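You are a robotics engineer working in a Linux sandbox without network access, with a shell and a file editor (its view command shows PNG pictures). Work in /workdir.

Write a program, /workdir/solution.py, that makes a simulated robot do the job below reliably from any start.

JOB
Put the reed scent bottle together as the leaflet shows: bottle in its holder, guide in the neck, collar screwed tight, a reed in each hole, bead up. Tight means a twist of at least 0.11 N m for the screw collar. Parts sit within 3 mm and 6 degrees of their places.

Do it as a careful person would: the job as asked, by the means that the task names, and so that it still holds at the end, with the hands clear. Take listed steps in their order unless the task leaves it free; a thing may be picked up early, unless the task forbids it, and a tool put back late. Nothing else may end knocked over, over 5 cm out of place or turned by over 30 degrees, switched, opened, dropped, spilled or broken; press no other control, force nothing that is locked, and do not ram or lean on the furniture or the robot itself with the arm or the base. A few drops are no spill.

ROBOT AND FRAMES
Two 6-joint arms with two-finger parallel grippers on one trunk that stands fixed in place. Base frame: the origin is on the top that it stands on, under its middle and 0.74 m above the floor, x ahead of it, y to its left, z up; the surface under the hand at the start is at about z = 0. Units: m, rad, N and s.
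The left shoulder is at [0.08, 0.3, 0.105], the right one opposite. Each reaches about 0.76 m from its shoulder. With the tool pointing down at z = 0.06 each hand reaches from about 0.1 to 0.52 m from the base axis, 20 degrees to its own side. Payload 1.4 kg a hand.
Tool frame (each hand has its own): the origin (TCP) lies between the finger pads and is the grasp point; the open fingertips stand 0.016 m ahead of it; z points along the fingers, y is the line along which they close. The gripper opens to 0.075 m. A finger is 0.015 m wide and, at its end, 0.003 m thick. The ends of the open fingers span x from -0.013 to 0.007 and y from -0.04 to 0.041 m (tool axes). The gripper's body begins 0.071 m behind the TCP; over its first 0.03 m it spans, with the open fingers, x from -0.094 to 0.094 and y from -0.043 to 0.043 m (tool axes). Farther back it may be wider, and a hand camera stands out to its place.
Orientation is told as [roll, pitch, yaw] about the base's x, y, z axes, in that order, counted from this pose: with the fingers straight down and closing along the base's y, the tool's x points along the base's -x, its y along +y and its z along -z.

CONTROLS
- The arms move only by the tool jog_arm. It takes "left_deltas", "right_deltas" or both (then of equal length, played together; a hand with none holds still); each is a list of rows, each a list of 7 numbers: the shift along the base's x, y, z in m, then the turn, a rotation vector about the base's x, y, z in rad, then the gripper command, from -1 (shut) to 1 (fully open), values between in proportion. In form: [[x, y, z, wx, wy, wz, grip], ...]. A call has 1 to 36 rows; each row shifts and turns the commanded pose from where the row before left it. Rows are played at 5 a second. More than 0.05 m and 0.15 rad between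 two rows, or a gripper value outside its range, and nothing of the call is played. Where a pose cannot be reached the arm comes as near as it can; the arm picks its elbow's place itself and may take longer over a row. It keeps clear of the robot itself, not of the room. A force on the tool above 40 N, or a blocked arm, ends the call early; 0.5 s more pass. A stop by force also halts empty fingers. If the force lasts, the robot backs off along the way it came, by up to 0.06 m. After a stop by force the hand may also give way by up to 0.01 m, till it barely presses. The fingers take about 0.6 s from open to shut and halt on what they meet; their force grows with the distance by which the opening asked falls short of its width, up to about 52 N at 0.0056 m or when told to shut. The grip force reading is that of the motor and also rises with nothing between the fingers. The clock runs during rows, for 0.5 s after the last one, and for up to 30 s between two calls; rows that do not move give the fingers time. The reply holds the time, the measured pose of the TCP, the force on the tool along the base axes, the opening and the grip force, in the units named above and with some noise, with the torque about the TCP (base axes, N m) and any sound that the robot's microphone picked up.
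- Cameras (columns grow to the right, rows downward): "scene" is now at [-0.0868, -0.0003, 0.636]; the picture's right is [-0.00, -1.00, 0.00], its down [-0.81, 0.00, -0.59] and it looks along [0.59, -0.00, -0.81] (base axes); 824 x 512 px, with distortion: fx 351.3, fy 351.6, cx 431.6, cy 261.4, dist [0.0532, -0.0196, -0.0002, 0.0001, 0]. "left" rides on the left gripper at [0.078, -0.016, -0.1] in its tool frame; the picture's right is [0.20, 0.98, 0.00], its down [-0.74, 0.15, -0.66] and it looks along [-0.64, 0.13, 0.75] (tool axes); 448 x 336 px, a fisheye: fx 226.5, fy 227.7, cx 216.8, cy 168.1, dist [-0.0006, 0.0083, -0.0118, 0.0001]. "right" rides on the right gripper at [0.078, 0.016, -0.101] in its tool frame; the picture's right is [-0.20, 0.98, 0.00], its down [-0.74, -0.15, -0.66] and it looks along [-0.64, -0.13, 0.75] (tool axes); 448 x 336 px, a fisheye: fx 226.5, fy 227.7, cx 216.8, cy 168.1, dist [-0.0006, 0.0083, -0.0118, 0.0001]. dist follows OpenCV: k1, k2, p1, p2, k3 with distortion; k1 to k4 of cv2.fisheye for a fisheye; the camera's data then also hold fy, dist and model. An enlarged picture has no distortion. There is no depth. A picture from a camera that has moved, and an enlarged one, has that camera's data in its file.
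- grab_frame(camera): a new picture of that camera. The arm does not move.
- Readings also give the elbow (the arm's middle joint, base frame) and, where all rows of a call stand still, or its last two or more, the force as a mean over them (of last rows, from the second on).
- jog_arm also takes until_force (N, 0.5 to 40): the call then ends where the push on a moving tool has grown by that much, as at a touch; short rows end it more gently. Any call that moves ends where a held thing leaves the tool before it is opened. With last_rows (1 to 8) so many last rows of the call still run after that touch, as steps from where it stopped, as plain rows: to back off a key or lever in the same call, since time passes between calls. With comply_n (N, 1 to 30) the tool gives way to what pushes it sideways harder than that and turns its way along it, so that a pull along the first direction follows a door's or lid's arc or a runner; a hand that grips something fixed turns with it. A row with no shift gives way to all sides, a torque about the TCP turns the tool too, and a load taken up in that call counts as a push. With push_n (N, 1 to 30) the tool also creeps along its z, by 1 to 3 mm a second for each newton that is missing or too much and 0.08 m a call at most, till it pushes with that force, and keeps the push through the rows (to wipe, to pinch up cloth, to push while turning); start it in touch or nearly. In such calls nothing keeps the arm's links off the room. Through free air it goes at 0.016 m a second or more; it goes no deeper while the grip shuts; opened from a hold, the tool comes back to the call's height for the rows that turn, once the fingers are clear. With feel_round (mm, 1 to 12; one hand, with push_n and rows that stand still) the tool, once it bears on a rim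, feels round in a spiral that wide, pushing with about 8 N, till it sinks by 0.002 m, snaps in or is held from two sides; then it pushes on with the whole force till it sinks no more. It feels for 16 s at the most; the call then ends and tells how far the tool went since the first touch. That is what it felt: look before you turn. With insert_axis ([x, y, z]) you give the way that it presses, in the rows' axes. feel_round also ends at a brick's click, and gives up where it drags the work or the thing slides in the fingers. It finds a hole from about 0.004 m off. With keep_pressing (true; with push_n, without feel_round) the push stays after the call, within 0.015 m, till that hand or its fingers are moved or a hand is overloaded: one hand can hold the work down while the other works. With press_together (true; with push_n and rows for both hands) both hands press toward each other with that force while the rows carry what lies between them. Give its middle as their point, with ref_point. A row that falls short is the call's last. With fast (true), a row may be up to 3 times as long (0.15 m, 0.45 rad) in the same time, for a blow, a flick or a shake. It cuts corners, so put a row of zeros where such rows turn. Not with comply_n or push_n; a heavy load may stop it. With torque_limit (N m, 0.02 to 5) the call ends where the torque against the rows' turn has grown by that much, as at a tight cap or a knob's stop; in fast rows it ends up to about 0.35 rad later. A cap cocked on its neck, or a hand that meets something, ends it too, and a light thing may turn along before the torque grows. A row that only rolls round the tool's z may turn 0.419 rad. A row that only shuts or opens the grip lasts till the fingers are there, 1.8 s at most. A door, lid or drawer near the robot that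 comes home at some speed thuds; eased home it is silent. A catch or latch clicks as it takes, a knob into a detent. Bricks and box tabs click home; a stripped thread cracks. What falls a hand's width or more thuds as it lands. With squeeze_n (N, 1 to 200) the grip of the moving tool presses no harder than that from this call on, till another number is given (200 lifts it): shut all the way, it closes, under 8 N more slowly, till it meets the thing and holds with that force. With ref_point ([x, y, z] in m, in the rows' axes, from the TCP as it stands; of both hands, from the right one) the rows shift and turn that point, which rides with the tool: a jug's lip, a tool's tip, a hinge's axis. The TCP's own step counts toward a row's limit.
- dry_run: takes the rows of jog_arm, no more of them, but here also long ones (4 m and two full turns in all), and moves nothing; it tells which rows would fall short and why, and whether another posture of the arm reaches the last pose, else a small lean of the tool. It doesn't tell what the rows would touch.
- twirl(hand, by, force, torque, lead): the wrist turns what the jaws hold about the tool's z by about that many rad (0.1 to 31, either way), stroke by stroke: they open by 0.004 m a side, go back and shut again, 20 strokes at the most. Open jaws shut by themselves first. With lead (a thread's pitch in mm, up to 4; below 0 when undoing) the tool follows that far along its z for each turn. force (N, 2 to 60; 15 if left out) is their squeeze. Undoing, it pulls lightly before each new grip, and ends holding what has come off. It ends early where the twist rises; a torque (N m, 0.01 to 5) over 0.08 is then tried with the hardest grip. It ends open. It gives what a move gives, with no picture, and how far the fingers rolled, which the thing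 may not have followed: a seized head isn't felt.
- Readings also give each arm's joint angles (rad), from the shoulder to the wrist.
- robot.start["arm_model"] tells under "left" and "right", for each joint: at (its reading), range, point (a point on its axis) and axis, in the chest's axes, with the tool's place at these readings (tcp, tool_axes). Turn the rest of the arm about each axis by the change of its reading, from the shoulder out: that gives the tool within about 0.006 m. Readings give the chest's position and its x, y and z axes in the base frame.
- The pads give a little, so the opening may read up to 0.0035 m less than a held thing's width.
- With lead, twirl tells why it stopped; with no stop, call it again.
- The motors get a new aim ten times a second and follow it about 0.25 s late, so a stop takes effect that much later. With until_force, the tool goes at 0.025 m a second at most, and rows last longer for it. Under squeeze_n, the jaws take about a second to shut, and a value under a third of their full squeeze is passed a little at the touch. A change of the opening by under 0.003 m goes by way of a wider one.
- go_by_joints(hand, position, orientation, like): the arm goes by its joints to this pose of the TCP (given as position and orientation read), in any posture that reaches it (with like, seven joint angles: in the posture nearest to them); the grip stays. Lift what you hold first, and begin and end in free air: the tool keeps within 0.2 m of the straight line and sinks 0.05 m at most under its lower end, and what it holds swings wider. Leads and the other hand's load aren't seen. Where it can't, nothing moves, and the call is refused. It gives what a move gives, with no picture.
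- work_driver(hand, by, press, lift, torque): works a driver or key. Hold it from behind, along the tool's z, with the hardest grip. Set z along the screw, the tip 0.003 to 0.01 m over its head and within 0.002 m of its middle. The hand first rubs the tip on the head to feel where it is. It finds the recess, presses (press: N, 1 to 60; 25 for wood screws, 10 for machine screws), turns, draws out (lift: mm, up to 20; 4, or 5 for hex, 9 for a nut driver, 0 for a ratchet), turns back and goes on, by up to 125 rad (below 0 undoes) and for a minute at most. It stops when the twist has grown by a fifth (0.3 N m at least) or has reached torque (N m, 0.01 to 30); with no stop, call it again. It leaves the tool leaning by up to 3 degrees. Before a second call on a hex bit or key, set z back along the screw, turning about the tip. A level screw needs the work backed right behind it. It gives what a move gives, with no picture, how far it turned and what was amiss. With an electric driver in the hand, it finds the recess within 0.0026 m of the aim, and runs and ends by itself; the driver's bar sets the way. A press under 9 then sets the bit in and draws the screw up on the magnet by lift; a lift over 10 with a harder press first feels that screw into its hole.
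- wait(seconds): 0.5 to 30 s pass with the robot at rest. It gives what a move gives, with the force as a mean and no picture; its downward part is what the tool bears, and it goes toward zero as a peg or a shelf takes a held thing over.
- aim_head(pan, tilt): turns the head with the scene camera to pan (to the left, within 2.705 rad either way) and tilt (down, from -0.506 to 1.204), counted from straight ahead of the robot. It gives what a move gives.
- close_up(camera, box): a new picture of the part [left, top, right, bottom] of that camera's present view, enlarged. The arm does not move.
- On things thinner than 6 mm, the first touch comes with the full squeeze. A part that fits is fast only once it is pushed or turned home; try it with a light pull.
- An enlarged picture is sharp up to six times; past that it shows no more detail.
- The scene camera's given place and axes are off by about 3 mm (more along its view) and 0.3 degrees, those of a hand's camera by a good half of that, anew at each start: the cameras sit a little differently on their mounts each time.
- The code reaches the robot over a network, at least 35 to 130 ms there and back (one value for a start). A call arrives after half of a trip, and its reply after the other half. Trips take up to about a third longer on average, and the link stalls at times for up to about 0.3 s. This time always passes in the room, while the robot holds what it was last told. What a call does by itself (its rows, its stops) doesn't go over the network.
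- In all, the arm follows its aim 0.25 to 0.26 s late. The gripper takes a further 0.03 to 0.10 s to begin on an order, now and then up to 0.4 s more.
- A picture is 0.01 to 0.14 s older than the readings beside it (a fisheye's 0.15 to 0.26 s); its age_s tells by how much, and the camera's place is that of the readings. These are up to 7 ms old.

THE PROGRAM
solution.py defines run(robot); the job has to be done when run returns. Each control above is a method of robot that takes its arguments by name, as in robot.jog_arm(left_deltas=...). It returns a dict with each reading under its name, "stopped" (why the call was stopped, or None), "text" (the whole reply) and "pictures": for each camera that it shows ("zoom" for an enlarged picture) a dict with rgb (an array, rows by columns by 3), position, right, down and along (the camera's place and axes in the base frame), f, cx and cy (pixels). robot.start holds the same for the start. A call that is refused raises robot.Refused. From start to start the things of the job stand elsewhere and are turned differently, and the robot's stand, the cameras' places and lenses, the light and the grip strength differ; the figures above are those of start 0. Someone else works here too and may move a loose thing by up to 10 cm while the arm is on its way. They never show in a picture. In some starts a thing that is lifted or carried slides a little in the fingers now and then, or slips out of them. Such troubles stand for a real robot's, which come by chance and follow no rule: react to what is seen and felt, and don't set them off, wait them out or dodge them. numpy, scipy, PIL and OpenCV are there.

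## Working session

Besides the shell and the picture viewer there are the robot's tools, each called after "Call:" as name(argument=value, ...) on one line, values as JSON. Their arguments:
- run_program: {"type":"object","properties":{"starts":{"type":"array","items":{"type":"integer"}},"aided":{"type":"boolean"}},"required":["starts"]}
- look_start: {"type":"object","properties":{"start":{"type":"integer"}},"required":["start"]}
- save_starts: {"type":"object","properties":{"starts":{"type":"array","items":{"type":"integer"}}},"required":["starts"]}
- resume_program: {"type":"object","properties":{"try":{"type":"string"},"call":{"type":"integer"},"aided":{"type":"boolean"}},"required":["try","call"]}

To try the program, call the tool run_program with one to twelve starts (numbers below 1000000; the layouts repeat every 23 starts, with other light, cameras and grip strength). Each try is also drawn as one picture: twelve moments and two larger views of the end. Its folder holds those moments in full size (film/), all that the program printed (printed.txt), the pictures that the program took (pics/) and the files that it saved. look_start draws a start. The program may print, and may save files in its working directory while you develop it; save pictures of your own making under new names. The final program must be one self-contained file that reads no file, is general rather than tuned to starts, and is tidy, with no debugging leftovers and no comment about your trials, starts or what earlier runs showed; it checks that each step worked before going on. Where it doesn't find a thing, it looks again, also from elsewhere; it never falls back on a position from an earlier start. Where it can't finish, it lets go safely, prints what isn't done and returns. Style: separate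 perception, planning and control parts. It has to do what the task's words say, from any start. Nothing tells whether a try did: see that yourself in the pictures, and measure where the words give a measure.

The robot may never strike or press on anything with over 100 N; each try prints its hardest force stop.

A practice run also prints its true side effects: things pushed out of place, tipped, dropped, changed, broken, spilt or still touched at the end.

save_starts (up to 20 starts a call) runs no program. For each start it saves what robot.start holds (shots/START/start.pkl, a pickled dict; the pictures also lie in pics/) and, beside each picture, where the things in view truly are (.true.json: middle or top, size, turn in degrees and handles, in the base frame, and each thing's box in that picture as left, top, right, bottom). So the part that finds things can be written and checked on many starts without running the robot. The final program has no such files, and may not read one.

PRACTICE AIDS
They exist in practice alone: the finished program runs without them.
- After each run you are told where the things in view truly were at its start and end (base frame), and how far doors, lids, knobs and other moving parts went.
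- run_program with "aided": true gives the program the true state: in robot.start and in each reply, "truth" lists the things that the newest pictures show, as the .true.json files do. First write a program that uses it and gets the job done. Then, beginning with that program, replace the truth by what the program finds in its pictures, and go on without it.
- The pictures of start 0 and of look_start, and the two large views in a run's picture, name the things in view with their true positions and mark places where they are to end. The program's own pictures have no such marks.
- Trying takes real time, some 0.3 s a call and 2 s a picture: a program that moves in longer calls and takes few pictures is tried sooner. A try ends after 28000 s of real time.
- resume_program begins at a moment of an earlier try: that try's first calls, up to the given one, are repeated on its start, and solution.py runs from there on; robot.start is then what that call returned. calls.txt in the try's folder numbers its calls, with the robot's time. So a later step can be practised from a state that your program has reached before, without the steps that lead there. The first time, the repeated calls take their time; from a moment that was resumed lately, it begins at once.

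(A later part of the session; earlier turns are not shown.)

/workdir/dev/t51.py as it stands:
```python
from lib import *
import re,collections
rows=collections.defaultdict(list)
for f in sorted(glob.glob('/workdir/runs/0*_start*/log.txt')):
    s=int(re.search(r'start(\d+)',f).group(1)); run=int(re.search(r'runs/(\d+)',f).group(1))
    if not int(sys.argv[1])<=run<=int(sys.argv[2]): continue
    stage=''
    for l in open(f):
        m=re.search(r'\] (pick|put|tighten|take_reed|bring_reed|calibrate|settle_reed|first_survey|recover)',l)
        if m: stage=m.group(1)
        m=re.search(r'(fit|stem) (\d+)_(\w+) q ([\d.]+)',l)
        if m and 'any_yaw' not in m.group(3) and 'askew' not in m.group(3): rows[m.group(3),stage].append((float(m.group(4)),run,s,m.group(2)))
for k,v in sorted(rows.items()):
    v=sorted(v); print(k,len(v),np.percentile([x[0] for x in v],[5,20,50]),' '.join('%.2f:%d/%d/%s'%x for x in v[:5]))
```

```bash
cd /workdir; sed -n 330,660p src/b_perception.py
```

```text
                return NO_FIT
            rows.append(twist_slopes(view, edges.points, centre).mean(0))
            shift, _, cell = best_shift(view, edges, rows[-1] @ prior @ rows[-1].T)
            shifts.append(shift)
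        rows, shifts = np.vstack(rows), np.concatenate(shifts)
        twist = prior @ rows.T @ np.linalg.solve(rows @ prior @ rows.T + 0.25 * np.eye(len(rows)), shifts)

    firmness = np.linalg.inv(prior)
    for stage, width in enumerate((2.5 * cell + 1, 2.5 * cell + 1, 1.5 * cell + 1, cell + 1.5, 2.5, 2.0, 2.0)):
        if stage in (0, 2, 4):
            shown = [edges_of(view, step_of()).moved(inv(step_of())) for view in views]
            if min(len(edges.points) for edges in shown) < FEWEST_EDGES:
                return NO_FIT
        rows, offsets, found, noise = [], [], [], []
        for view, edges in zip(views, shown):
            edges = edges.moved(step_of())
            normals, offset, strength = nearest_edges(view, edges, width, raw=stage > 3)
            rows.append(np.einsum('ni,nij->nj', normals, twist_slopes(view, edges.points, centre + twist[:3])))
            offsets.append(offset)
            found.append(strength > FAINTEST_EDGE)
            noise.append(np.full(len(offset), edge_noise(view, centre)))
        rows, offsets, found, noise = map(np.concatenate, (rows, offsets, found, noise))
        change, tolerance = np.zeros(6), np.maximum(2 * noise, 0.35 * width)
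        for _ in range(6):
            misses = offsets - rows @ change
            weights = found / (1 + (misses / tolerance) ** 2) ** 2 / (2.5 * noise) ** 2
            information = rows.T @ (weights[:, None] * rows)
            change = np.linalg.solve(information + firmness, rows.T @ (weights * offsets) - firmness @ twist)
        twist = twist + change
    found = np.concatenate([matches(view, edges.moved(step_of())) for view, edges in zip(views, shown)])
    return Fit(twist, centre, np.linalg.inv(information + firmness), found.sum(), found.mean())


def fit_things(views, things, prior, others=(), search=True):
    """Fits things that are fixed to each other; the twist is about the first one's middle."""
    def edges_of(view, step):
        return edges_in_view(view, [Thing(thing.shape, step @ thing.pose) for thing in things], others)
    return fit_edges(views, edges_of, things[0].middle, prior, search)


def fit_any_yaw(view, thing, prior, others=()):
    """Fits a thing of unknown yaw. Gives it as found, and the fit."""
    slopes = twist_slopes(view, thing.middle[None], thing.middle)[0]
    period, tries = 2 * np.pi if lies(thing.pose) else thing.shape.period, []
    for yaw in np.linspace(0, period, max(1, int(period / 0.13)), endpoint=False):
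        turned = thing.turned(yaw)
        edges = edges_in_view(view, [turned], others)
        if len(edges.points) >= FEWEST_EDGES:
            tries.append((best_shift(view, edges, slopes @ prior @ slopes.T)[1], yaw, turned))
    fits = [(turned, fit_things([view], [turned], prior, others)) for _, _, turned in sorted(tries)[-2:]]
    turned, fit = max(fits, key=lambda pair: pair[1].found, default=(thing, NO_FIT))
    return Thing(thing.shape, fit.moved(turned.pose)), fit


def likeness(view, colour):
    """How much each pixel has a colour, from 0 to 1."""
    return np.exp(-0.5 * np.square((view.channels[..., :3] - colour) / [0.35, 0.06, 0.07]).sum(2))


def table_maps(view, images, leaflet, height, cell, half_width=0.62):
    """A grid over the table at a height, and what some images show there; zero where that is hidden."""
    grid = np.dstack([*np.meshgrid(np.arange(-0.08, 0.66, cell), np.arange(-half_width, half_width, cell), indexing='ij')])
    grid = np.dstack([grid, np.full(grid.shape[:2], height)])
    pixels = np.float32(view.project(grid))
    blocked = view.hidden.copy()
    if leaflet is not None:
        cv2.fillConvexPoly(blocked, cv2.convexHull(np.int32(view.project(leaflet.hull))), 1)
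    return grid, *(cv2.remap(np.float32(image * (blocked == 0)), pixels[..., 0], pixels[..., 1], cv2.INTER_LINEAR)
                   for image in images)


def table_sides(view, known):
    """The least and the greatest y that the table reaches, from a view and from what is known."""
    grid, is_table = table_maps(view, [np.abs(view.channels[..., 1:3]).max(2) < 0.1], None, 0.0, 0.005, 0.9)
    sides = np.r_[known, grid[0, is_table.sum(0) > 8, 1]]
    return sides.min(), sides.max()


def candidates(view, shape, height, leaflet, count=4):
    """Places where a blob of a thing's colour and size stands out from the table, the likeliest first."""
    cell = 0.003
    grid, like, coloured = table_maps(
        view, [likeness(view, shape.colour), np.abs(view.channels[..., 1]) > 0.1], leaflet, 0.7 * height, cell)
    size = max(shape.reach, shape.height / 2) / cell
    inner, outer = (cv2.GaussianBlur(like, (0, 0), factor * size) for factor in (0.5, 1.3))
    score = (inner - outer) * (1.15 - cv2.GaussianBlur(coloured, (0, 0), 1.3 * size))
    places = []
    for _ in range(count):
        i, j = np.unravel_index(score.argmax(), score.shape)
        if score[i, j] < 0.015:
            break
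        places.append(grid[i, j] * [1, 1, 0])
        cv2.circle(score, (int(j), int(i)), int(1.5 * size), 0, -1)
    return places


def sightings(view, shape, on_side, leaflet, others):
    """Where a view may show a thing that stands or lies on the table, the best match first."""
    found = []
    for place in candidates(view, shape, 2 * on_table(shape, np.zeros(3), on_side).middle[2], leaflet):
        thing, fit = fit_any_yaw(view, on_table(shape, place, on_side), spread(0.3 * shape.reach, 0.0005, 0.003, 0.1), others)
        whole = len(shape_edges(shape, apply(inv(thing.pose), view.eye)).points)
        if fit.quality > 0.15 and all(other.distance(thing.hull).min() > -0.004 for other in others):
            found.append((fit.found / whole, thing))
            if found[-1][0] > 0.6:
                break
    return [thing for share, thing in sorted(found, key=lambda pair: -pair[0]) if share > 0.12]


def shows_glass(view, thing):
    """Whether most of a thing's inside has the colour of the glass."""
    return np.median(view.sample(view.project((thing.hull + thing.middle) / 2))[:, 2]) > GLASS_YELLOWNESS / 2


def resting(thing, eye, holder):
    """A thing slid away from an eye as far as the holder and the table let it."""
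    grid = np.array([[x, y, 0] for x, y in itertools.product(np.arange(-0.1, 0.1, 0.002), repeat=2)])
    heights = np.where(np.abs(grid).max(1) < SOCKET_REACH, SOCKET_FLOOR, HOLDER.height) * (HOLDER.distance(grid + 0.02 * Z) < 0)
    ground = apply(holder.pose, grid + heights[:, None] * Z)
    slid = [thing.moved(pose(step * unit(thing.middle - eye))) for step in np.arange(0.036, -0.05, -0.002)]
    return next((thing for thing in slid if thing.distance(ground).min() > -0.001), thing)


def askew_sightings(view, others):
    """Poses of any lean at which the bottle would fill the greatest patch of its colour."""
    tinted = np.uint8((view.channels[..., 2] > GLASS_YELLOWNESS) & (view.hidden == 0))
    for other in others:
        cv2.fillConvexPoly(tinted, cv2.convexHull(np.int32(view.project(other.hull))), 0)
    patches, _ = cv2.findContours(cv2.morphologyEx(tinted, cv2.MORPH_OPEN, np.ones((3, 3))),
                                  cv2.RETR_EXTERNAL, cv2.CHAIN_APPROX_NONE)
    if not patches:
        return []
    outline = max(patches, key=cv2.contourArea)[:, 0]
    ways = np.array([heading(angle)[:2] for angle in np.arange(24) * np.pi / 12]).T
    turns, half = Rotation.random(4000, random_state=0).as_matrix(), BOTTLE.height / 2 * Z
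    turns = turns[turns[:, 2, 2] > -0.4]
    hulls = view.at_height(outline.mean(0), 0.06) + (hull_points(BOTTLE) - half) @ turns.transpose(0, 2, 1)
    misses = (outline @ ways).max(0) - (view.project(hulls) @ ways).max(1)
    shifts = misses @ np.linalg.pinv(ways)
    return [Thing(BOTTLE, pose(view.at_height(outline.mean(0) + shifts[k], 0.06)[0], turns[k]) @ pose(-half))
            for k in np.argsort((misses - shifts @ ways).std(1))[:10]]


def fit_askew(view, holder, others):
    """Fits the bottle as it has come to rest on the holder at any lean. Gives it as found, and the fit."""
    fits = []
    for thing in askew_sightings(view, others):
        for _ in range(2):
            thing = resting(thing, view.eye, holder)
            fit = fit_things([view], [thing], spread(0.002, 0.002, 0.1, 0.1), [holder, *others])
            thing = Thing(BOTTLE, fit.moved(thing.pose))
        dbg('askew', thing.middle * 1000, thing.axis * 100, 'q %.2f n %d' % (fit.quality, fit.found))
        fits.append((thing, fit))
    return max(fits, key=lambda pair: pair[1].found * pair[1].quality, default=(None, NO_FIT))


def finger_edges(opening):
    """Straight stretches of the fingers' outline as their own camera sees it, in the tool's frame."""
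    stretches = (((0.0063, 0.0028, 0.0135), (0.0073, 0.0051, -0.004), Y, 9),
                 ((0.0073, 0.0065, -0.012), (0.0083, 0.0127, -0.030), Y, 7),
                 ((-0.0140, 0, 0.004), (-0.0252, 0, -0.012), -Y, 9),
                 ((0.0055, 0.0005, 0.016), (0.0055, 0.0015, 0.016), Z, 2))
    parts = []
    for mirror, (start, end, outward, count) in itertools.product(([1, 1, 1], [1, -1, 1]), stretches):
        points = (np.linspace(start, end, count) + opening / 2 * Y) * mirror
        parts.append(Edges.of(points, unit(points[-1] - points[0]), outward * mirror, DARKER))
    return Edges.joined(parts)


def find_leaflet(view):
    """The leaning board whose foot and lower sides stand out best from the table, or None."""
    half = LEAFLET.prisms[0].half_y
    foot = np.linspace(-half, half, 24)[:, None] * Y
    sides = [sign * half * Y + np.linspace(0.01, 0.11, 6)[:, None] * Z for sign in (1, -1)]
    inward = np.vstack([np.tile(way, (count, 1)) for way, count in ((Z, 24), (-Y, 6), (Y, 6))])
    outline = np.vstack([foot, *sides])
    places = np.array([[x, y, 0] for x in np.arange(0.25, 0.68, 0.006) for y in np.arange(-0.45, 0.45, 0.012)])
    best = 0.4, None
    for yaw in np.arange(-0.6, 0.61, 0.04):
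        turn = rot(yaw * Z) @ rot(LEAFLET_LEAN * Y)
        inside, outside = (view.sample(view.project(places[:, None] + (outline + depth * inward) @ turn.T))
                           for depth in (0.008, -0.014))
        score = np.mean((inside[..., 1] > 0.2) & (inside[..., 0] > 0.1) & (outside[..., 1] < 0.13), axis=1)
        if score.max() > best[0]:
            best = score.max(), Thing(LEAFLET, pose(places[score.argmax()], turn))
    return best[1]


def reeds_in_rack(view, rack):
    """The reeds that stick in the rack, each leaning as its bead shows."""
    reeds = []
    for number in range(REED_COUNT):
        socket = rack.pose @ pose([(number - (REED_COUNT - 1) / 2) * REED_PITCH, 0, RACK_FLOOR])
        pivot, sag = apply(socket, 0.025 * Z), REED_SAG * np.cross(Z, rack.axis)
        reed = Thing(REED, twisted(socket, np.r_[0, 0, 0, sag], pivot))

        def edges_of(view, step):
            return edges_in_view(view, [reed.moved(step)], [rack])

        fit = fit_edges([view], edges_of, pivot, spread(0.0008, 0.001, 0.022, 0.022))
        if fit.quality > 0.45:
            reeds.append(Thing(REED, fit.moved(reed.pose)))
    return reeds


STEM = REED.prisms[0]
STEM_STEP = 0.00015


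def stem_samples(view, points, reeds=(), earlier=None):
    """The brightness at a grid of points, and where it can be used to find a stem.

    That is not on the robot, on other reeds or on what was dark in an earlier view from the same place.
    """
    pixels, sights = view.project(points), unit(points - view.eye)
    brightness = view.sample(pixels)[..., 0]
    usable = cv2.remap(view.hidden, *np.float32(pixels).transpose(2, 0, 1), cv2.INTER_NEAREST, borderValue=1) == 0
    for reed in reeds:
        axis, offset = reed.axis, view.eye - reed.position
        across = unit(np.cross(sights, axis))
        along = np.cross(sights, across)
        heights = along @ offset / (along @ axis)
        radii = np.where(heights > STEM.top, REED.reach, STEM.radius) + 0.0015
        usable &= (np.abs(across @ offset) > radii) | (np.abs(heights - REED_LENGTH / 2) > REED_LENGTH / 2 + 0.003)
    if earlier is not None:
        before, known = stem_samples(earlier, points)
        usable &= ~known | (before > np.percentile(brightness, 5) + 0.35)
    return brightness, usable


def stem_line(view, points, across, covariance, reeds, earlier):
    """How far the two ends of a row of points lie beside a dark stem, given the covariance of that.

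    Also tells for each point whether an edge of the stem could show there, and whether one did.
    """
    span = int((3.5 * np.sqrt(covariance.diagonal().max()) + 0.001) / STEM_STEP)
    inner, outer = int((STEM.radius - 0.0007) / STEM_STEP), int((STEM.radius + 0.0008) / STEM_STEP)
    offsets = STEM_STEP * np.arange(-span - outer, span + outer + 1)
    brightness, usable = stem_samples(view, points[:, None] + offsets[:, None] * across[:, None], reeds, earlier)
    brightness = cv2.blur(brightness, (5, 1))
    columns = outer + np.arange(2 * span + 1)
    free = np.array([usable[:, columns + side * outer] & usable[:, columns + side * inner] for side in (1, -1)])
    steps = np.array([brightness[:, columns + side * outer] - brightness[:, columns + side * inner] for side in (1, -1)])
    response = np.where(free, np.tanh(np.maximum(steps, 0) / 0.6), 0.15).mean(0)

    ends = np.dstack(np.meshgrid(*[np.arange(-span, span + 1, 1 + span // 60)] * 2)).reshape(-1, 2)
    rows, share = np.arange(len(points)), np.linspace(0, 1, len(points))
    lines = span + np.int32(np.round(ends @ [1 - share, share]))
    odds = (ends @ np.linalg.inv(covariance / STEM_STEP ** 2 + np.eye(2)) * ends).sum(1)
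    best = np.argmax(response[rows, lines].mean(1) - 0.006 * odds)
    free, steps = free[:, rows, lines[best]], steps[:, rows, lines[best]]
    return STEM_STEP * ends[best], free.any(0), (free & (steps > 0.2)).any(0) & ~(free & (steps < -0.1)).any(0)


def stem_end(view, reed, reeds):
    """How far along its axis from where it is thought to end a reed's tip shows, or None."""
    axis = reed.axis
    across = unit(np.cross(axis, view.eye - reed.position))
    heights = np.arange(-0.016, 0.016, 0.0003)
    rim = reed.position + STEM.radius * np.cross(across, axis)
    brightness, usable = stem_samples(
        view, rim + heights[:, None, None] * axis + np.array([0, -0.0035, 0.0035])[:, None] * across, reeds)
    dark = np.tanh(np.maximum(brightness[:, 1:].min(1) - brightness[:, 0], 0) / 0.4)
    k = np.argmax(np.cumsum(0.5 * np.median(dark[-15:]) - dark))
    if 10 < k < len(dark) - 10 and usable[k - 8:k + 9, 0].all() and dark[k + 3:k + 9].mean() > dark[k - 8:k - 2].mean() + 0.4:
        return heights[k]
    return None


def fit_stem(views, reed, prior, others, earlier=(None, None), pivot=BEAD_MIDDLE, tip_shows=False):
    """Fits a reed by its dark stem; the twist is about a height on it, and the quality that of the worst view."""
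    centre, twist, covariance = apply(reed.pose, pivot * Z), np.zeros(6), prior
    reeds = [other for other in others if other.shape is REED]
    solids = [other for other in others if other.shape is not REED]
    counts, shares = [], []

    def take_in(rows, misses, information):
        nonlocal twist, covariance
        covariance = np.linalg.inv(np.linalg.inv(covariance) + rows.T @ information @ rows)
        twist = twist + covariance @ rows.T @ information @ misses

    for view, before in zip(views, earlier):
        points = apply(twisted(reed.pose, twist, centre), np.arange(0.003, STEM.top - 0.005, 0.0015)[:, None] * Z)
        shown = np.flatnonzero(view.shows(points, solids))
        if len(shown) < FEWEST_EDGES:
            return NO_FIT
        points = points[shown[0]:shown[-1] + 1]
        across = unit(np.cross(points[-1] - points[0], view.eye - points))
        rows = np.c_[across, np.cross(points - centre, across)][[0, -1]]
        offsets, free, found = stem_line(view, points, across, rows @ covariance @ rows.T, reeds, before)
        weights = np.linspace([1, 0], [0, 1], len(points))[found]
        take_in(rows, offsets, weights.T @ weights / 0.0008 ** 2)
        counts.append(found.sum())
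        shares.append(found.sum() / max(free.sum(), FEWEST_EDGES))
    for view in views if tip_shows else ():
        seen = Thing(REED, twisted(reed.pose, twist, centre))
        end = stem_end(view, seen, reeds)
        if end is not None:
            way = np.cross(unit(view.eye - seen.position), unit(np.cross(seen.axis, view.eye - seen.position)))
            take_in(np.r_[way, np.cross(seen.position - centre, way)][None], [end * way @ seen.axis],
                    np.eye(1) / 0.0005 ** 2)
    return Fit(twist, centre, covariance, min(counts), min(shares))


def fit_bead(view, reed, prior, others):
    """Fits a reed by its bead and the stem just under it; the twist is about the bead."""
    def edges_of(view, step):
        edges = edges_in_view(view, [reed.moved(step)], others)
        return edges[apply(inv(step @ reed.pose), edges.points)[:, 2] > 0.1]
    return fit_edges([view], edges_of, apply(reed.pose, BEAD_MIDDLE * Z), prior)


def stands_proud(view, reed):
    """Whether a reed's stem, dark and without a shaded bead's warm colour, shows where its bead should be."""
    points = apply(reed.pose, np.linspace((0.11, 0.149), (0.14, 0.158), 12).T[..., None] * Z)
    stem, bead = view.sample(view.project(points))
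    excess = bead - stem[np.argsort(stem[:, 0])[:3]].mean(0)
    return view.shows(points[1]).all() and np.mean((excess[:, 0] < 0.4) & (excess @ WOODEN < 0.3)) > 0.35
```

Call:
run_program(starts=[132,100,112,120,102,111,140,141,142,144,145,151], aided=true)

```text
start 132: the program ran to its end; ended at 631 s after 310 calls; force stops 0; side effects: none; picture: runs/033_start132/film.png
truly, at the start (base frame, m): diffuser bottle middle [0.184, -0.005, 0.044], turned 44.0 degrees; reed guide middle [0.235, -0.082, 0.011], turned 30.0 degrees; diffuser reed middle [0.27, -0.194, 0.089], turned -54.0 degrees; diffuser reed middle [0.29, -0.219, 0.089], turned -54.0 degrees; diffuser reed middle [0.31, -0.25, 0.089], turned -55.0 degrees; diffuser reed middle [0.329, -0.277, 0.089], turned -54.0 degrees; diffuser reed middle [0.349, -0.305, 0.089], turned -54.0 degrees; screw collar middle [0.291, 0.202, 0.01], turned -48.0 degrees; reed rack middle [0.311, -0.248, 0.022], turned -54.0 degrees; leaflet middle [0.586, -0.147, 0.133], turned -97.0 degrees; bottle holder middle [0.35, -0.08, 0.016], turned -90.0 degrees
truly, at the end (base frame, m): diffuser bottle middle [0.35, -0.08, 0.056], turned -2.0 degrees; reed guide middle [0.35, -0.08, 0.102], turned 13.0 degrees; diffuser reed middle [0.34, -0.083, 0.099], turned -3.0 degrees; diffuser reed middle [0.345, -0.072, 0.099], turned -36.0 degrees; diffuser reed middle [0.35, -0.091, 0.099], turned -31.0 degrees; diffuser reed middle [0.36, -0.084, 0.099], turned 21.0 degrees; diffuser reed middle [0.357, -0.073, 0.099], turned -15.0 degrees; screw collar middle [0.35, -0.08, 0.098], turned -81.0 degrees; reed rack middle [0.31, -0.249, 0.022], turned -55.0 degrees
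Done: the reed scent bottle is put together.

start 100: the program ran to its end; ended at 628 s after 300 calls; force stops 0; side effects: none; picture: runs/033_start100/film.png
truly, at the start (base frame, m): diffuser bottle middle [0.201, -0.2, 0.044], turned -12.0 degrees; reed guide middle [0.283, 0.093, 0.011], turned -124.0 degrees; diffuser reed middle [0.382, -0.236, 0.089], turned -86.0 degrees; diffuser reed middle [0.384, -0.273, 0.089], turned -82.0 degrees; diffuser reed middle [0.389, -0.306, 0.089], turned -82.0 degrees; diffuser reed middle [0.393, -0.34, 0.089], turned -83.0 degrees; diffuser reed middle [0.398, -0.373, 0.089], turned -82.0 degrees; screw collar middle [0.39, 0.111, 0.01], turned 149.0 degrees; reed rack middle [0.391, -0.306, 0.022], turned -82.0 degrees; bottle holder middle [0.35, -0.13, 0.016], turned -90.0 degrees
truly, at the end (base frame, m): diffuser bottle middle [0.35, -0.13, 0.056], turned -92.0 degrees; reed guide middle [0.35, -0.13, 0.102], turned -172.0 degrees; diffuser reed middle [0.355, -0.139, 0.098], turned -68.0 degrees; diffuser reed middle [0.361, -0.129, 0.099], turned -56.0 degrees; diffuser reed middle [0.352, -0.12, 0.098], turned -57.0 degrees; diffuser reed middle [0.342, -0.125, 0.099], turned -59.0 degrees; diffuser reed middle [0.343, -0.137, 0.099], turned -49.0 degrees; screw collar middle [0.35, -0.13, 0.098], turned 127.0 degrees; reed rack middle [0.391, -0.306, 0.022], turned -82.0 degrees
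Done: the reed scent bottle is put together.

start 112: the program ran to its end; ended at 626 s after 302 calls; force stops 0; side effects: none; picture: runs/033_start112/film.png
truly, at the start (base frame, m): diffuser bottle middle [0.417, -0.134, 0.044], turned 128.0 degrees; reed guide middle [0.185, -0.32, 0.011], turned -98.0 degrees; diffuser reed middle [0.348, -0.246, 0.089], turned -82.0 degrees; diffuser reed middle [0.353, -0.28, 0.089], turned -82.0 degrees; diffuser reed middle [0.357, -0.314, 0.089], turned -82.0 degrees; diffuser reed middle [0.362, -0.348, 0.089], turned -82.0 degrees; diffuser reed middle [0.367, -0.381, 0.089], turned -82.0 degrees; screw collar middle [0.195, -0.027, 0.01], turned 169.0 degrees; reed rack middle [0.359, -0.313, 0.022], turned -82.0 degrees; bottle holder middle [0.3, -0.13, 0.016], turned -90.0 degrees; leaflet middle [0.575, -0.057, 0.133], turned -90.0 degrees
truly, at the end (base frame, m): diffuser bottle middle [0.3, -0.13, 0.056], turned 88.0 degrees; reed guide middle [0.3, -0.129, 0.102], turned -9.0 degrees; diffuser reed middle [0.307, -0.137, 0.099], turned -57.0 degrees; diffuser reed middle [0.295, -0.139, 0.099], turned -50.0 degrees; diffuser reed middle [0.309, -0.125, 0.099], turned -43.0 degrees; diffuser reed middle [0.289, -0.128, 0.099], turned 20.0 degrees; diffuser reed middle [0.298, -0.119, 0.099], turned -33.0 degrees; screw collar middle [0.3, -0.13, 0.098], turned 138.0 degrees; reed rack middle [0.359, -0.313, 0.022], turned -82.0 degrees
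Done: the reed scent bottle is put together.

start 120: the program ran to its end; ended at 633 s after 308 calls; force stops 0; side effects: none; picture: runs/033_start120/film.png
truly, at the start (base frame, m): diffuser bottle middle [0.263, 0.083, 0.044], turned -85.0 degrees; reed guide middle [0.359, -0.024, 0.011], turned 50.0 degrees; diffuser reed middle [0.341, -0.311, 0.089], turned -97.0 degrees; diffuser reed middle [0.336, -0.345, 0.089], turned -97.0 degrees; diffuser reed middle [0.332, -0.378, 0.089], turned -97.0 degrees; diffuser reed middle [0.328, -0.412, 0.089], turned -97.0 degrees; diffuser reed middle [0.324, -0.446, 0.089], turned -97.0 degrees; screw collar middle [0.035, -0.134, 0.01], turned -171.0 degrees; reed rack middle [0.334, -0.378, 0.022], turned -97.0 degrees
truly, at the end (base frame, m): diffuser bottle middle [0.3, -0.18, 0.056], turned 179.0 degrees; reed guide middle [0.3, -0.18, 0.102], turned 28.0 degrees; diffuser reed middle [0.302, -0.19, 0.099], turned -70.0 degrees; diffuser reed middle [0.31, -0.182, 0.099], turned -62.0 degrees; diffuser reed middle [0.291, -0.186, 0.099], turned -50.0 degrees; diffuser reed middle [0.304, -0.171, 0.099], turned -49.0 degrees; diffuser reed middle [0.292, -0.173, 0.099], turned -51.0 degrees; screw collar middle [0.3, -0.18, 0.098], turned -158.0 degrees; reed rack middle [0.334, -0.378, 0.022], turned -97.0 degrees; leaflet middle [0.51, -0.248, 0.133], turned -88.0 degrees
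Done: the reed scent bottle is put together.

start 102: the program ran to its end; ended at 758 s after 350 calls; force stops 0; side effects: none; picture: runs/033_start102/film.png
truly, at the start (base frame, m): diffuser bottle middle [0.23, 0.114, 0.044], turned 131.0 degrees; reed guide middle [0.363, -0.123, 0.011], turned 19.0 degrees; diffuser reed middle [0.215, -0.381, 0.089], turned -102.0 degrees; diffuser reed middle [0.207, -0.414, 0.089], turned -102.0 degrees; diffuser reed middle [0.2, -0.447, 0.089], turned -102.0 degrees; diffuser reed middle [0.193, -0.48, 0.089], turned -102.0 degrees; diffuser reed middle [0.186, -0.514, 0.089], turned -102.0 degrees; screw collar middle [0.199, -0.119, 0.01], turned -21.0 degrees; bottle holder middle [0.3, -0.23, 0.016], turned -90.0 degrees; leaflet middle [0.556, -0.347, 0.133], turned -89.0 degrees; reed rack middle [0.202, -0.447, 0.022], turned -102.0 degrees
truly, at the end (base frame, m): diffuser bottle middle [0.3, -0.23, 0.056], turned 88.0 degrees; reed guide middle [0.301, -0.23, 0.102], turned 25.0 degrees; diffuser reed middle [0.291, -0.234, 0.099], turned -59.0 degrees; diffuser reed middle [0.302, -0.24, 0.099], turned -50.0 degrees; diffuser reed middle [0.306, -0.221, 0.099], turned -13.0 degrees; diffuser reed middle [0.311, -0.232, 0.099], turned -20.0 degrees; diffuser reed middle [0.293, -0.222, 0.099], turned 15.0 degrees; screw collar middle [0.3, -0.23, 0.098], turned -59.0 degrees; reed rack middle [0.201, -0.447, 0.022], turned -103.0 degrees; bottle holder middle [0.3, -0.23, 0.016], turned -90.0 degrees; leaflet middle [0.556, -0.347, 0.133], turned -89.0 degrees
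Trouble: the right camera does not show the guide where it was.
Done: the reed scent bottle is put together.

start 111: the program ran to its end; ended at 731 s after 350 calls; force stops 0; side effects: none; picture: runs/033_start111/film.png
truly, at the start (base frame, m): diffuser bottle middle [0.221, 0.086, 0.044], turned -118.0 degrees; reed guide middle [0.187, 0.192, 0.011], turned 21.0 degrees; diffuser reed middle [0.214, -0.245, 0.027], turned -89.0 degrees; diffuser reed middle [0.214, -0.279, 0.027], turned -92.0 degrees; diffuser reed middle [0.213, -0.313, 0.027], turned 95.0 degrees; diffuser reed middle [0.213, -0.347, 0.027], turned -92.0 degrees; diffuser reed middle [0.212, -0.38, 0.027], turned -89.0 degrees; screw collar middle [0.121, 0.013, 0.01], turned -39.0 degrees; leaflet middle [0.484, -0.117, 0.133], turned -80.0 degrees; reed rack middle [0.146, -0.312, 0.03], turned -91.0 degrees; bottle holder middle [0.25, -0.08, 0.016], turned -90.0 degrees
truly, at the end (base frame, m): diffuser bottle middle [0.25, -0.08, 0.056], turned 179.0 degrees; reed guide middle [0.25, -0.08, 0.102], turned -35.0 degrees; diffuser reed middle [0.242, -0.086, 0.099], turned -63.0 degrees; diffuser reed middle [0.242, -0.074, 0.099], turned -23.0 degrees; diffuser reed middle [0.261, -0.08, 0.099], turned 67.0 degrees; diffuser reed middle [0.253, -0.07, 0.098], turned -22.0 degrees; diffuser reed middle [0.254, -0.09, 0.099], turned -63.0 degrees; screw collar middle [0.25, -0.08, 0.098], turned -70.0 degrees; reed rack middle [0.146, -0.312, 0.03], turned -91.0 degrees
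Trouble: the bottle has slipped out of the fingers.
Done: the reed scent bottle is put together.

start 140: the program ran to its end; ended at 629 s after 318 calls; force stops 0; side effects: none; picture: runs/033_start140/film.png
truly, at the start (base frame, m): diffuser bottle middle [0.084, -0.116, 0.044], turned -43.0 degrees; reed guide middle [0.25, 0.068, 0.011], turned 178.0 degrees; diffuser reed middle [0.328, -0.302, 0.089], turned -88.0 degrees; diffuser reed middle [0.329, -0.336, 0.089], turned -88.0 degrees; diffuser reed middle [0.33, -0.37, 0.089], turned -88.0 degrees; diffuser reed middle [0.331, -0.404, 0.089], turned -88.0 degrees; diffuser reed middle [0.332, -0.438, 0.089], turned -88.0 degrees; screw collar middle [0.179, 0.137, 0.01], turned 29.0 degrees; reed rack middle [0.332, -0.369, 0.022], turned -88.0 degrees; leaflet middle [0.495, -0.175, 0.133], turned -88.0 degrees; bottle holder middle [0.2, -0.18, 0.016], turned -90.0 degrees
truly, at the end (base frame, m): diffuser bottle middle [0.2, -0.18, 0.056], turned -92.0 degrees; reed guide middle [0.2, -0.181, 0.102], turned 156.0 degrees; diffuser reed middle [0.189, -0.183, 0.099], turned -47.0 degrees; diffuser reed middle [0.199, -0.191, 0.098], turned -39.0 degrees; diffuser reed middle [0.195, -0.172, 0.099], turned -19.0 degrees; diffuser reed middle [0.209, -0.185, 0.099], turned 20.0 degrees; diffuser reed middle [0.207, -0.173, 0.099], turned -6.0 degrees; screw collar middle [0.2, -0.18, 0.098], turned -7.0 degrees; reed rack middle [0.332, -0.369, 0.022], turned -88.0 degrees
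Done: the reed scent bottle is put together.

start 141: the program ran to its end; ended at 726 s after 342 calls; force stops 0; side effects: none; picture: runs/033_start141/film.png
truly, at the start (base frame, m): diffuser bottle middle [0.126, -0.015, 0.044], turned 75.0 degrees; reed guide middle [0.081, -0.085, 0.011], turned -20.0 degrees; diffuser reed middle [0.165, -0.277, 0.089], turned -39.0 degrees; diffuser reed middle [0.183, -0.307, 0.089], turned -61.0 degrees; diffuser reed middle [0.201, -0.336, 0.089], turned -61.0 degrees; diffuser reed middle [0.218, -0.364, 0.089], turned -60.0 degrees; diffuser reed middle [0.233, -0.396, 0.089], turned -60.0 degrees; screw collar middle [0.196, 0.129, 0.01], turned 146.0 degrees; reed rack middle [0.201, -0.335, 0.022], turned -60.0 degrees; bottle holder middle [0.25, -0.13, 0.016], turned -90.0 degrees; leaflet middle [0.452, -0.06, 0.133], turned -82.0 degrees
truly, at the end (base frame, m): diffuser bottle middle [0.25, -0.13, 0.056], turned -2.0 degrees; reed guide middle [0.25, -0.13, 0.102], turned -28.0 degrees; diffuser reed middle [0.252, -0.12, 0.098], turned -35.0 degrees; diffuser reed middle [0.261, -0.129, 0.099], turned -51.0 degrees; diffuser reed middle [0.254, -0.139, 0.099], turned 25.0 degrees; diffuser reed middle [0.241, -0.125, 0.099], turned 21.0 degrees; diffuser reed middle [0.243, -0.138, 0.099], turned 25.0 degrees; screw collar middle [0.25, -0.13, 0.098], turned 114.0 degrees; reed rack middle [0.201, -0.335, 0.022], turned -60.0 degrees
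Trouble: the left arm fell short of its goal.
Trouble: the left arm fell short of its goal.
Done: the reed scent bottle is put together.

start 142: the simulator could not run this start; take another

start 144: the program ran to its end; ended at 628 s after 312 calls; force stops 0; side effects: none; picture: runs/033_start144/film.png
truly, at the start (base frame, m): diffuser bottle middle [0.363, 0.27, 0.044], turned -159.0 degrees; reed guide middle [0.205, -0.091, 0.011], turned -79.0 degrees; diffuser reed middle [0.388, -0.196, 0.089], turned -119.0 degrees; diffuser reed middle [0.371, -0.225, 0.089], turned -119.0 degrees; diffuser reed middle [0.354, -0.255, 0.089], turned -119.0 degrees; diffuser reed middle [0.34, -0.286, 0.089], turned -101.0 degrees; diffuser reed middle [0.321, -0.313, 0.089], turned -119.0 degrees; screw collar middle [0.473, 0.006, 0.01], turned -35.0 degrees; reed rack middle [0.356, -0.254, 0.022], turned -119.0 degrees; bottle holder middle [0.35, -0.08, 0.016], turned -90.0 degrees; leaflet middle [0.631, -0.056, 0.133], turned -86.0 degrees
truly, at the end (base frame, m): diffuser bottle middle [0.35, -0.08, 0.056], turned 89.0 degrees; reed guide middle [0.35, -0.08, 0.102], turned -102.0 degrees; diffuser reed middle [0.341, -0.075, 0.098], turned -97.0 degrees; diffuser reed middle [0.353, -0.07, 0.099], turned -130.0 degrees; diffuser reed middle [0.343, -0.087, 0.098], turned -133.0 degrees; diffuser reed middle [0.361, -0.078, 0.099], turned -109.0 degrees; diffuser reed middle [0.354, -0.089, 0.099], turned -124.0 degrees; screw collar middle [0.35, -0.08, 0.098], turned -54.0 degrees; reed rack middle [0.356, -0.254, 0.022], turned -119.0 degrees
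Done: the reed scent bottle is put together.

start 145: the program ran to its end; ended at 764 s after 378 calls; force stops 0; side effects: none; picture: runs/033_start145/film.png
truly, at the start (base frame, m): diffuser bottle middle [0.161, -0.237, 0.044], turned 109.0 degrees; reed guide middle [0.249, -0.048, 0.011], turned 60.0 degrees; diffuser reed middle [0.357, -0.336, 0.089], turned -55.0 degrees; diffuser reed middle [0.377, -0.364, 0.089], turned -55.0 degrees; diffuser reed middle [0.398, -0.388, 0.089], turned -51.0 degrees; diffuser reed middle [0.416, -0.42, 0.089], turned -55.0 degrees; diffuser reed middle [0.435, -0.448, 0.089], turned -55.0 degrees; screw collar middle [0.289, 0.138, 0.01], turned -20.0 degrees; reed rack middle [0.397, -0.391, 0.022], turned -55.0 degrees; bottle holder middle [0.35, -0.18, 0.016], turned -90.0 degrees
truly, at the end (base frame, m): diffuser bottle middle [0.35, -0.18, 0.056], turned 178.0 degrees; reed guide middle [0.35, -0.18, 0.102], turned 20.0 degrees; diffuser reed middle [0.34, -0.184, 0.099], turned 17.0 degrees; diffuser reed middle [0.351, -0.189, 0.099], turned 8.0 degrees; diffuser reed middle [0.344, -0.171, 0.099], turned 34.0 degrees; diffuser reed middle [0.361, -0.183, 0.099], turned 14.0 degrees; diffuser reed middle [0.356, -0.171, 0.099], turned -12.0 degrees; screw collar middle [0.35, -0.18, 0.098], turned -60.0 degrees; reed rack middle [0.397, -0.391, 0.022], turned -55.0 degrees
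Trouble: the bottle has slipped out of the fingers.
Done: the reed scent bottle is put together.

start 151: the program ran to its end; ended at 632 s after 297 calls; force stops 0; side effects: none; picture: runs/033_start151/film.png
truly, at the start (base frame, m): diffuser bottle middle [0.146, 0.19, 0.044], turned -171.0 degrees; reed guide middle [0.183, -0.057, 0.011], turned 63.0 degrees; diffuser reed middle [0.314, -0.154, 0.089], turned -69.0 degrees; diffuser reed middle [0.326, -0.186, 0.089], turned -69.0 degrees; diffuser reed middle [0.338, -0.218, 0.089], turned -69.0 degrees; diffuser reed middle [0.35, -0.25, 0.089], turned -69.0 degrees; diffuser reed middle [0.361, -0.282, 0.089], turned -69.0 degrees; screw collar middle [0.105, -0.063, 0.01], turned -78.0 degrees; reed rack middle [0.339, -0.217, 0.022], turned -69.0 degrees; bottle holder middle [0.3, -0.03, 0.016], turned -90.0 degrees; leaflet middle [0.527, 0.0, 0.133], turned -86.0 degrees
truly, at the end (base frame, m): diffuser bottle middle [0.3, -0.03, 0.056], turned 88.0 degrees; reed guide middle [0.301, -0.03, 0.102], turned 71.0 degrees; diffuser reed middle [0.309, -0.037, 0.099], turned -52.0 degrees; diffuser reed middle [0.29, -0.03, 0.099], turned -45.0 degrees; diffuser reed middle [0.297, -0.04, 0.099], turned -37.0 degrees; diffuser reed middle [0.298, -0.02, 0.099], turned -30.0 degrees; diffuser reed middle [0.309, -0.024, 0.099], turned -25.0 degrees; screw collar middle [0.3, -0.03, 0.098], turned -50.0 degrees; reed rack middle [0.339, -0.217, 0.022], turned -69.0 degrees
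Done: the reed scent bottle is put together.
```

```bash
cd /workdir; grep -n -B12 -A14 "fell short" runs/033_start141/log.txt | cut -c1-230
```

```text
255-[242 504s]   stem 100_stem_look_at_hole q 1.00 n 32 [ -0.3  -0.7   0.  -12.5   5.1   0. ] sd [ 0.5  0.3  0.1 12.5 23.4  1. ] tip [-0.8 -1.9  0. ]
256-[242 504s]   stem 101_stem_look_at_hole q 1.00 n 31 [ 0.1 -0.  -0.   0.7  1.1 -0. ] sd [0.2 0.2 0.1 9.7 9.  1. ] tip [ 0.  0. -0.]
257-[242 504s] take_reed
258-[242 504s] park right
259-[243 512s] reed left 0.9 -1.3893636361583637 [ 165.8 -276.7    7.8]
260-[243 512s] calibrate left
261-[246 516s]   fit 102_holder_register q 0.95 n 72 [ -1.7 -13.8   7.  -29.1 -19.8  -9. ] sd [0.1 0.3 0.3 2.8 3.9 2.6]
262-[248 520s]   fit 103_holder_register q 0.91 n 72 [  4.2  -3.3  -0.9 -15.3 -11.   -2.7] sd [0.1 0.2 0.2 2.4 3.4 2.5]
263-[248 520s] calibrate left 
264-[251 527s]   fit 104_rack_register q 0.77 n 62 [  1.2  -6.2   4.4 -17.4  -0.4   6.2] sd [0.1 0.4 0.3 2.1 2.9 1.4]
265-[254 532s]   stem 105_stem_look_at_reed q 1.00 n 34 [-1.8 -0.5 -0.   1.2 -4.3 -0. ] sd [ 0.9  2.9  1.  19.4  9.7 20. ] tip [-1.1 -0.3  0. ]
266-[254 532s]   bead q 0.90 [-0.1  0.3  0.6 -7.5 -5.5  0.5]
267:[255 533s] Trouble: the left arm fell short of its goal.
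268-[255 533s]    truth bottle [0.25, -0.13, 0.056] -2.0 0; guide [0.25, -0.131, 0.102] -26.0 0; reed [0.165, -0.276, 0.089] -39.0 2; reed [0.183, -0.307, 0.089] -61.0 2; reed [0.255, -0.14, 0.099] 25.0 0; reed [0.24, -0.126, 0.09
269-[255 533s] CHECKPOINT rec1
270-[255 533s] recover
271-[257 535s] park left
272-[259 545s] park right
273-[260 545s]   fit 106_holder_holder_is_near q 0.97 n 84 [ 0.  -0.  -0.2 -0.7  0.3 -0. ] sd [0.2 0.1 0.4 3.1 2.2 1.6]
274-[262 545s]   fit 107_rack_fit_any_yaw q 0.89 n 66 [ -0.3   0.2   0.1  -1.4  -1.1 129.4] sd [0.1 0.2 0.3 1.6 1.6 0.9]
275-[262 545s]   fit 108_rack_fit_any_yaw q 0.85 n 63 [-0.3  0.2  0.1 -1.1 -0.4 -1.6] sd [0.1 0.2 0.3 1.5 1.6 0.9]
276-[262 545s] find rack  [ 198.8 -335.8   22. ] q 0.89
277-[264 545s] reeds 2 2
278-[264 545s] take_reed
279-[264 545s] park right
280-[264 545s] reed left 0.9 -1.3893049191936524 [ 165.8 -276.6    7.7]
281-[264 545s] calibrate left
282-[264 545s] calibrate left 
283-[268 561s]   stem 109_stem_look_at_reed q 1.00 n 23 [-2.1 -0.6 -0.   1.2 -3.9 -0. ] sd [ 0.9  2.9  1.  19.5 13.5 20. ] tip [-1.5 -0.4  0. ]
284-[268 561s]   bead q 0.93 [-0.5  0.7  0.9 -4.6 -9.  -0.2]
285:[269 562s] Trouble: the left arm fell short of its goal.
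286-[269 562s]    truth bottle [0.25, -0.13, 0.056] -2.0 0; guide [0.25, -0.131, 0.102] -26.0 0; reed [0.165, -0.276, 0.089] -39.0 2; reed [0.183, -0.307, 0.089] -61.0 2; reed [0.255, -0.14, 0.099] 25.0 0; reed [0.24, -0.126, 0.09
287-[269 562s] CHECKPOINT rec2
288-[269 562s] recover
289-[271 565s] park left
290-[273 575s] park right
291-[274 575s]   fit 110_holder_holder_is_near q 0.97 n 84 [-0.   0.  -0.1 -0.8  0.3  0. ] sd [0.2 0.1 0.4 3.1 2.1 1.6]
292-[276 575s]   fit 111_rack_fit_any_yaw q 0.96 n 71 [ -0.3   0.2   0.1  -1.4  -1.1 129.7] sd [0.1 0.2 0.3 1.6 1.6 0.9]
293-[276 575s]   fit 112_rack_fit_any_yaw q 0.91 n 67 [-0.3  0.2  0.1 -1.1 -0.4 -1.4] sd [0.1 0.2 0.3 1.5 1.6 0.9]
294-[276 575s] find rack  [ 198.8 -335.8   22. ] q 0.96
295-[278 575s] reeds 2 2
296-[278 575s] take_reed
297-[278 575s] park right
298-[278 575s] reed left 1.05 -1.3892176892653072 [ 165.9 -276.7    7.6]
299-[278 575s] calibrate left
```

```bash
cd /workdir/dev; python3 t51.py 33 33
```

```text
('bottle_fitted', 'pick') 36 [0.38 0.57 0.94] 0.34:33/120/025 0.38:33/120/024 0.38:33/120/026 0.39:33/120/023 0.45:33/120/022
('bottle_fitted', 'put') 160 [0.3  0.4  0.62] 0.19:33/151/031 0.21:33/111/073 0.24:33/111/062 0.26:33/111/072 0.27:33/111/061
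('bottle_height_in_place', 'put') 11 [0.81 0.87 0.9 ] 0.81:33/111/075 0.82:33/132/029 0.87:33/144/037 0.89:33/141/029 0.90:33/112/029
('bottle_height_in_place', 'recover') 2 [0.1  0.11 0.14] 0.09:33/145/020 0.19:33/111/022
('bottle_register', 'pick') 28 [0.93 0.96 0.97] 0.89:33/145/016 0.92:33/112/016 0.95:33/102/016 0.95:33/145/047 0.96:33/112/015
('collar_fitted', 'pick') 22 [0.85 0.86 0.93] 0.85:33/132/052 0.85:33/132/053 0.85:33/144/063 0.85:33/144/064 0.86:33/100/053
('collar_fitted', 'put') 78 [0.76 0.82 0.86] 0.44:33/140/092 0.69:33/100/059 0.69:33/100/060 0.76:33/100/056 0.76:33/100/057
('collar_height_in_place', 'calibrate') 11 [0.82 0.89 0.93] 0.80:33/140/106 0.84:33/141/073 0.89:33/120/095 0.91:33/145/120 0.92:33/111/130
('collar_height_in_place', 'put') 11 [0.89 0.91 0.95] 0.88:33/141/061 0.89:33/140/094 0.91:33/111/118 0.93:33/145/108 0.94:33/120/083
('collar_height_in_place', 'recover') 3 [0.01 0.03 0.06] 0.01:33/145/023 0.06:33/111/025 0.13:33/102/052
('collar_look_at_collar', 'calibrate') 55 [0.7  0.78 0.85] 0.66:33/100/070 0.67:33/111/124 0.69:33/140/096 0.71:33/102/098 0.72:33/112/070
('collar_register', 'pick') 22 [0.88 0.9  0.92] 0.88:33/102/079 0.88:33/111/102 0.88:33/151/061 0.89:33/145/092 0.90:33/112/048
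('guide_fitted', 'pick') 22 [0.42 0.71 0.76] 0.25:33/145/075 0.41:33/140/064 0.65:33/102/063 0.66:33/102/062 0.71:33/100/035
('guide_fitted', 'put') 84 [0.6  0.63 0.68] 0.58:33/141/040 0.59:33/141/041 0.60:33/100/037 0.60:33/100/043 0.60:33/120/054
('guide_guide_in', 'bring_reed') 46 [0.68 0.74 0.79] 0.63:33/151/150 0.64:33/102/213 0.67:33/151/131 0.71:33/102/112 0.71:33/102/205
('guide_guide_in', 'settle_reed') 8 [0.67 0.7  0.76] 0.65:33/111/143 0.70:33/102/192 0.71:33/111/170 0.73:33/102/217 0.79:33/102/195
('guide_register', 'pick') 23 [0.89 0.9  0.92] 0.00:33/102/048 0.89:33/100/032 0.89:33/100/033 0.89:33/145/074 0.90:33/111/080
('holder_holder_is_near', 'calibrate') 11 [0.96 0.97 1.  ] 0.96:33/111/129 0.96:33/120/094 0.97:33/141/072 0.97:33/145/119 1.00:33/100/075
('holder_holder_is_near', 'recover') 5 [0.97 0.97 0.98] 0.97:33/141/106 0.97:33/141/110 0.98:33/111/021 1.00:33/102/049 1.00:33/145/019
('holder_level_head', 'first_survey') 11 [0.99 1.   1.  ] 0.98:33/111/003 1.00:33/100/003 1.00:33/102/003 1.00:33/112/003 1.00:33/120/003
('holder_register', 'bring_reed') 13 [0.68 0.71 0.81] 0.67:33/151/094 0.68:33/112/084 0.71:33/111/138 0.72:33/102/111 0.73:33/100/084
('holder_register', 'calibrate') 89 [0.94 0.97 1.  ] 0.91:33/141/103 0.92:33/151/083 0.93:33/140/095 0.94:33/141/068 0.94:33/144/078
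('holder_register', 'put') 128 [0.94 0.97 0.99] 0.91:33/120/052 0.93:33/100/058 0.93:33/111/074 0.93:33/120/071 0.94:33/100/061
('rack_register', 'calibrate') 19 [0.72 0.82 0.86] 0.71:33/140/111 0.72:33/100/082 0.77:33/141/104 0.82:33/100/081 0.82:33/140/112
('stem_look_at_hole', 'settle_reed') 110 [0.6  0.94 1.  ] 0.13:33/141/093 0.23:33/141/119 0.29:33/120/132 0.42:33/100/121 0.55:33/100/111
('stem_look_at_reed', 'calibrate') 57 [0.95 1.   1.  ] 0.61:33/145/127 0.94:33/141/094 0.94:33/145/145 0.95:33/151/101 0.97:33/112/083
('stem_measure', 'bring_reed') 55 [0.99 1.   1.  ] 0.97:33/141/128 0.98:33/100/113 0.99:33/100/106 0.99:33/111/149 0.99:33/111/179
('stem_measure_reed_over', 'bring_reed') 172 [0.8  0.86 0.99] 0.53:33/132/117 0.60:33/151/142 0.70:33/100/115 0.72:33/100/114 0.72:33/151/157
```

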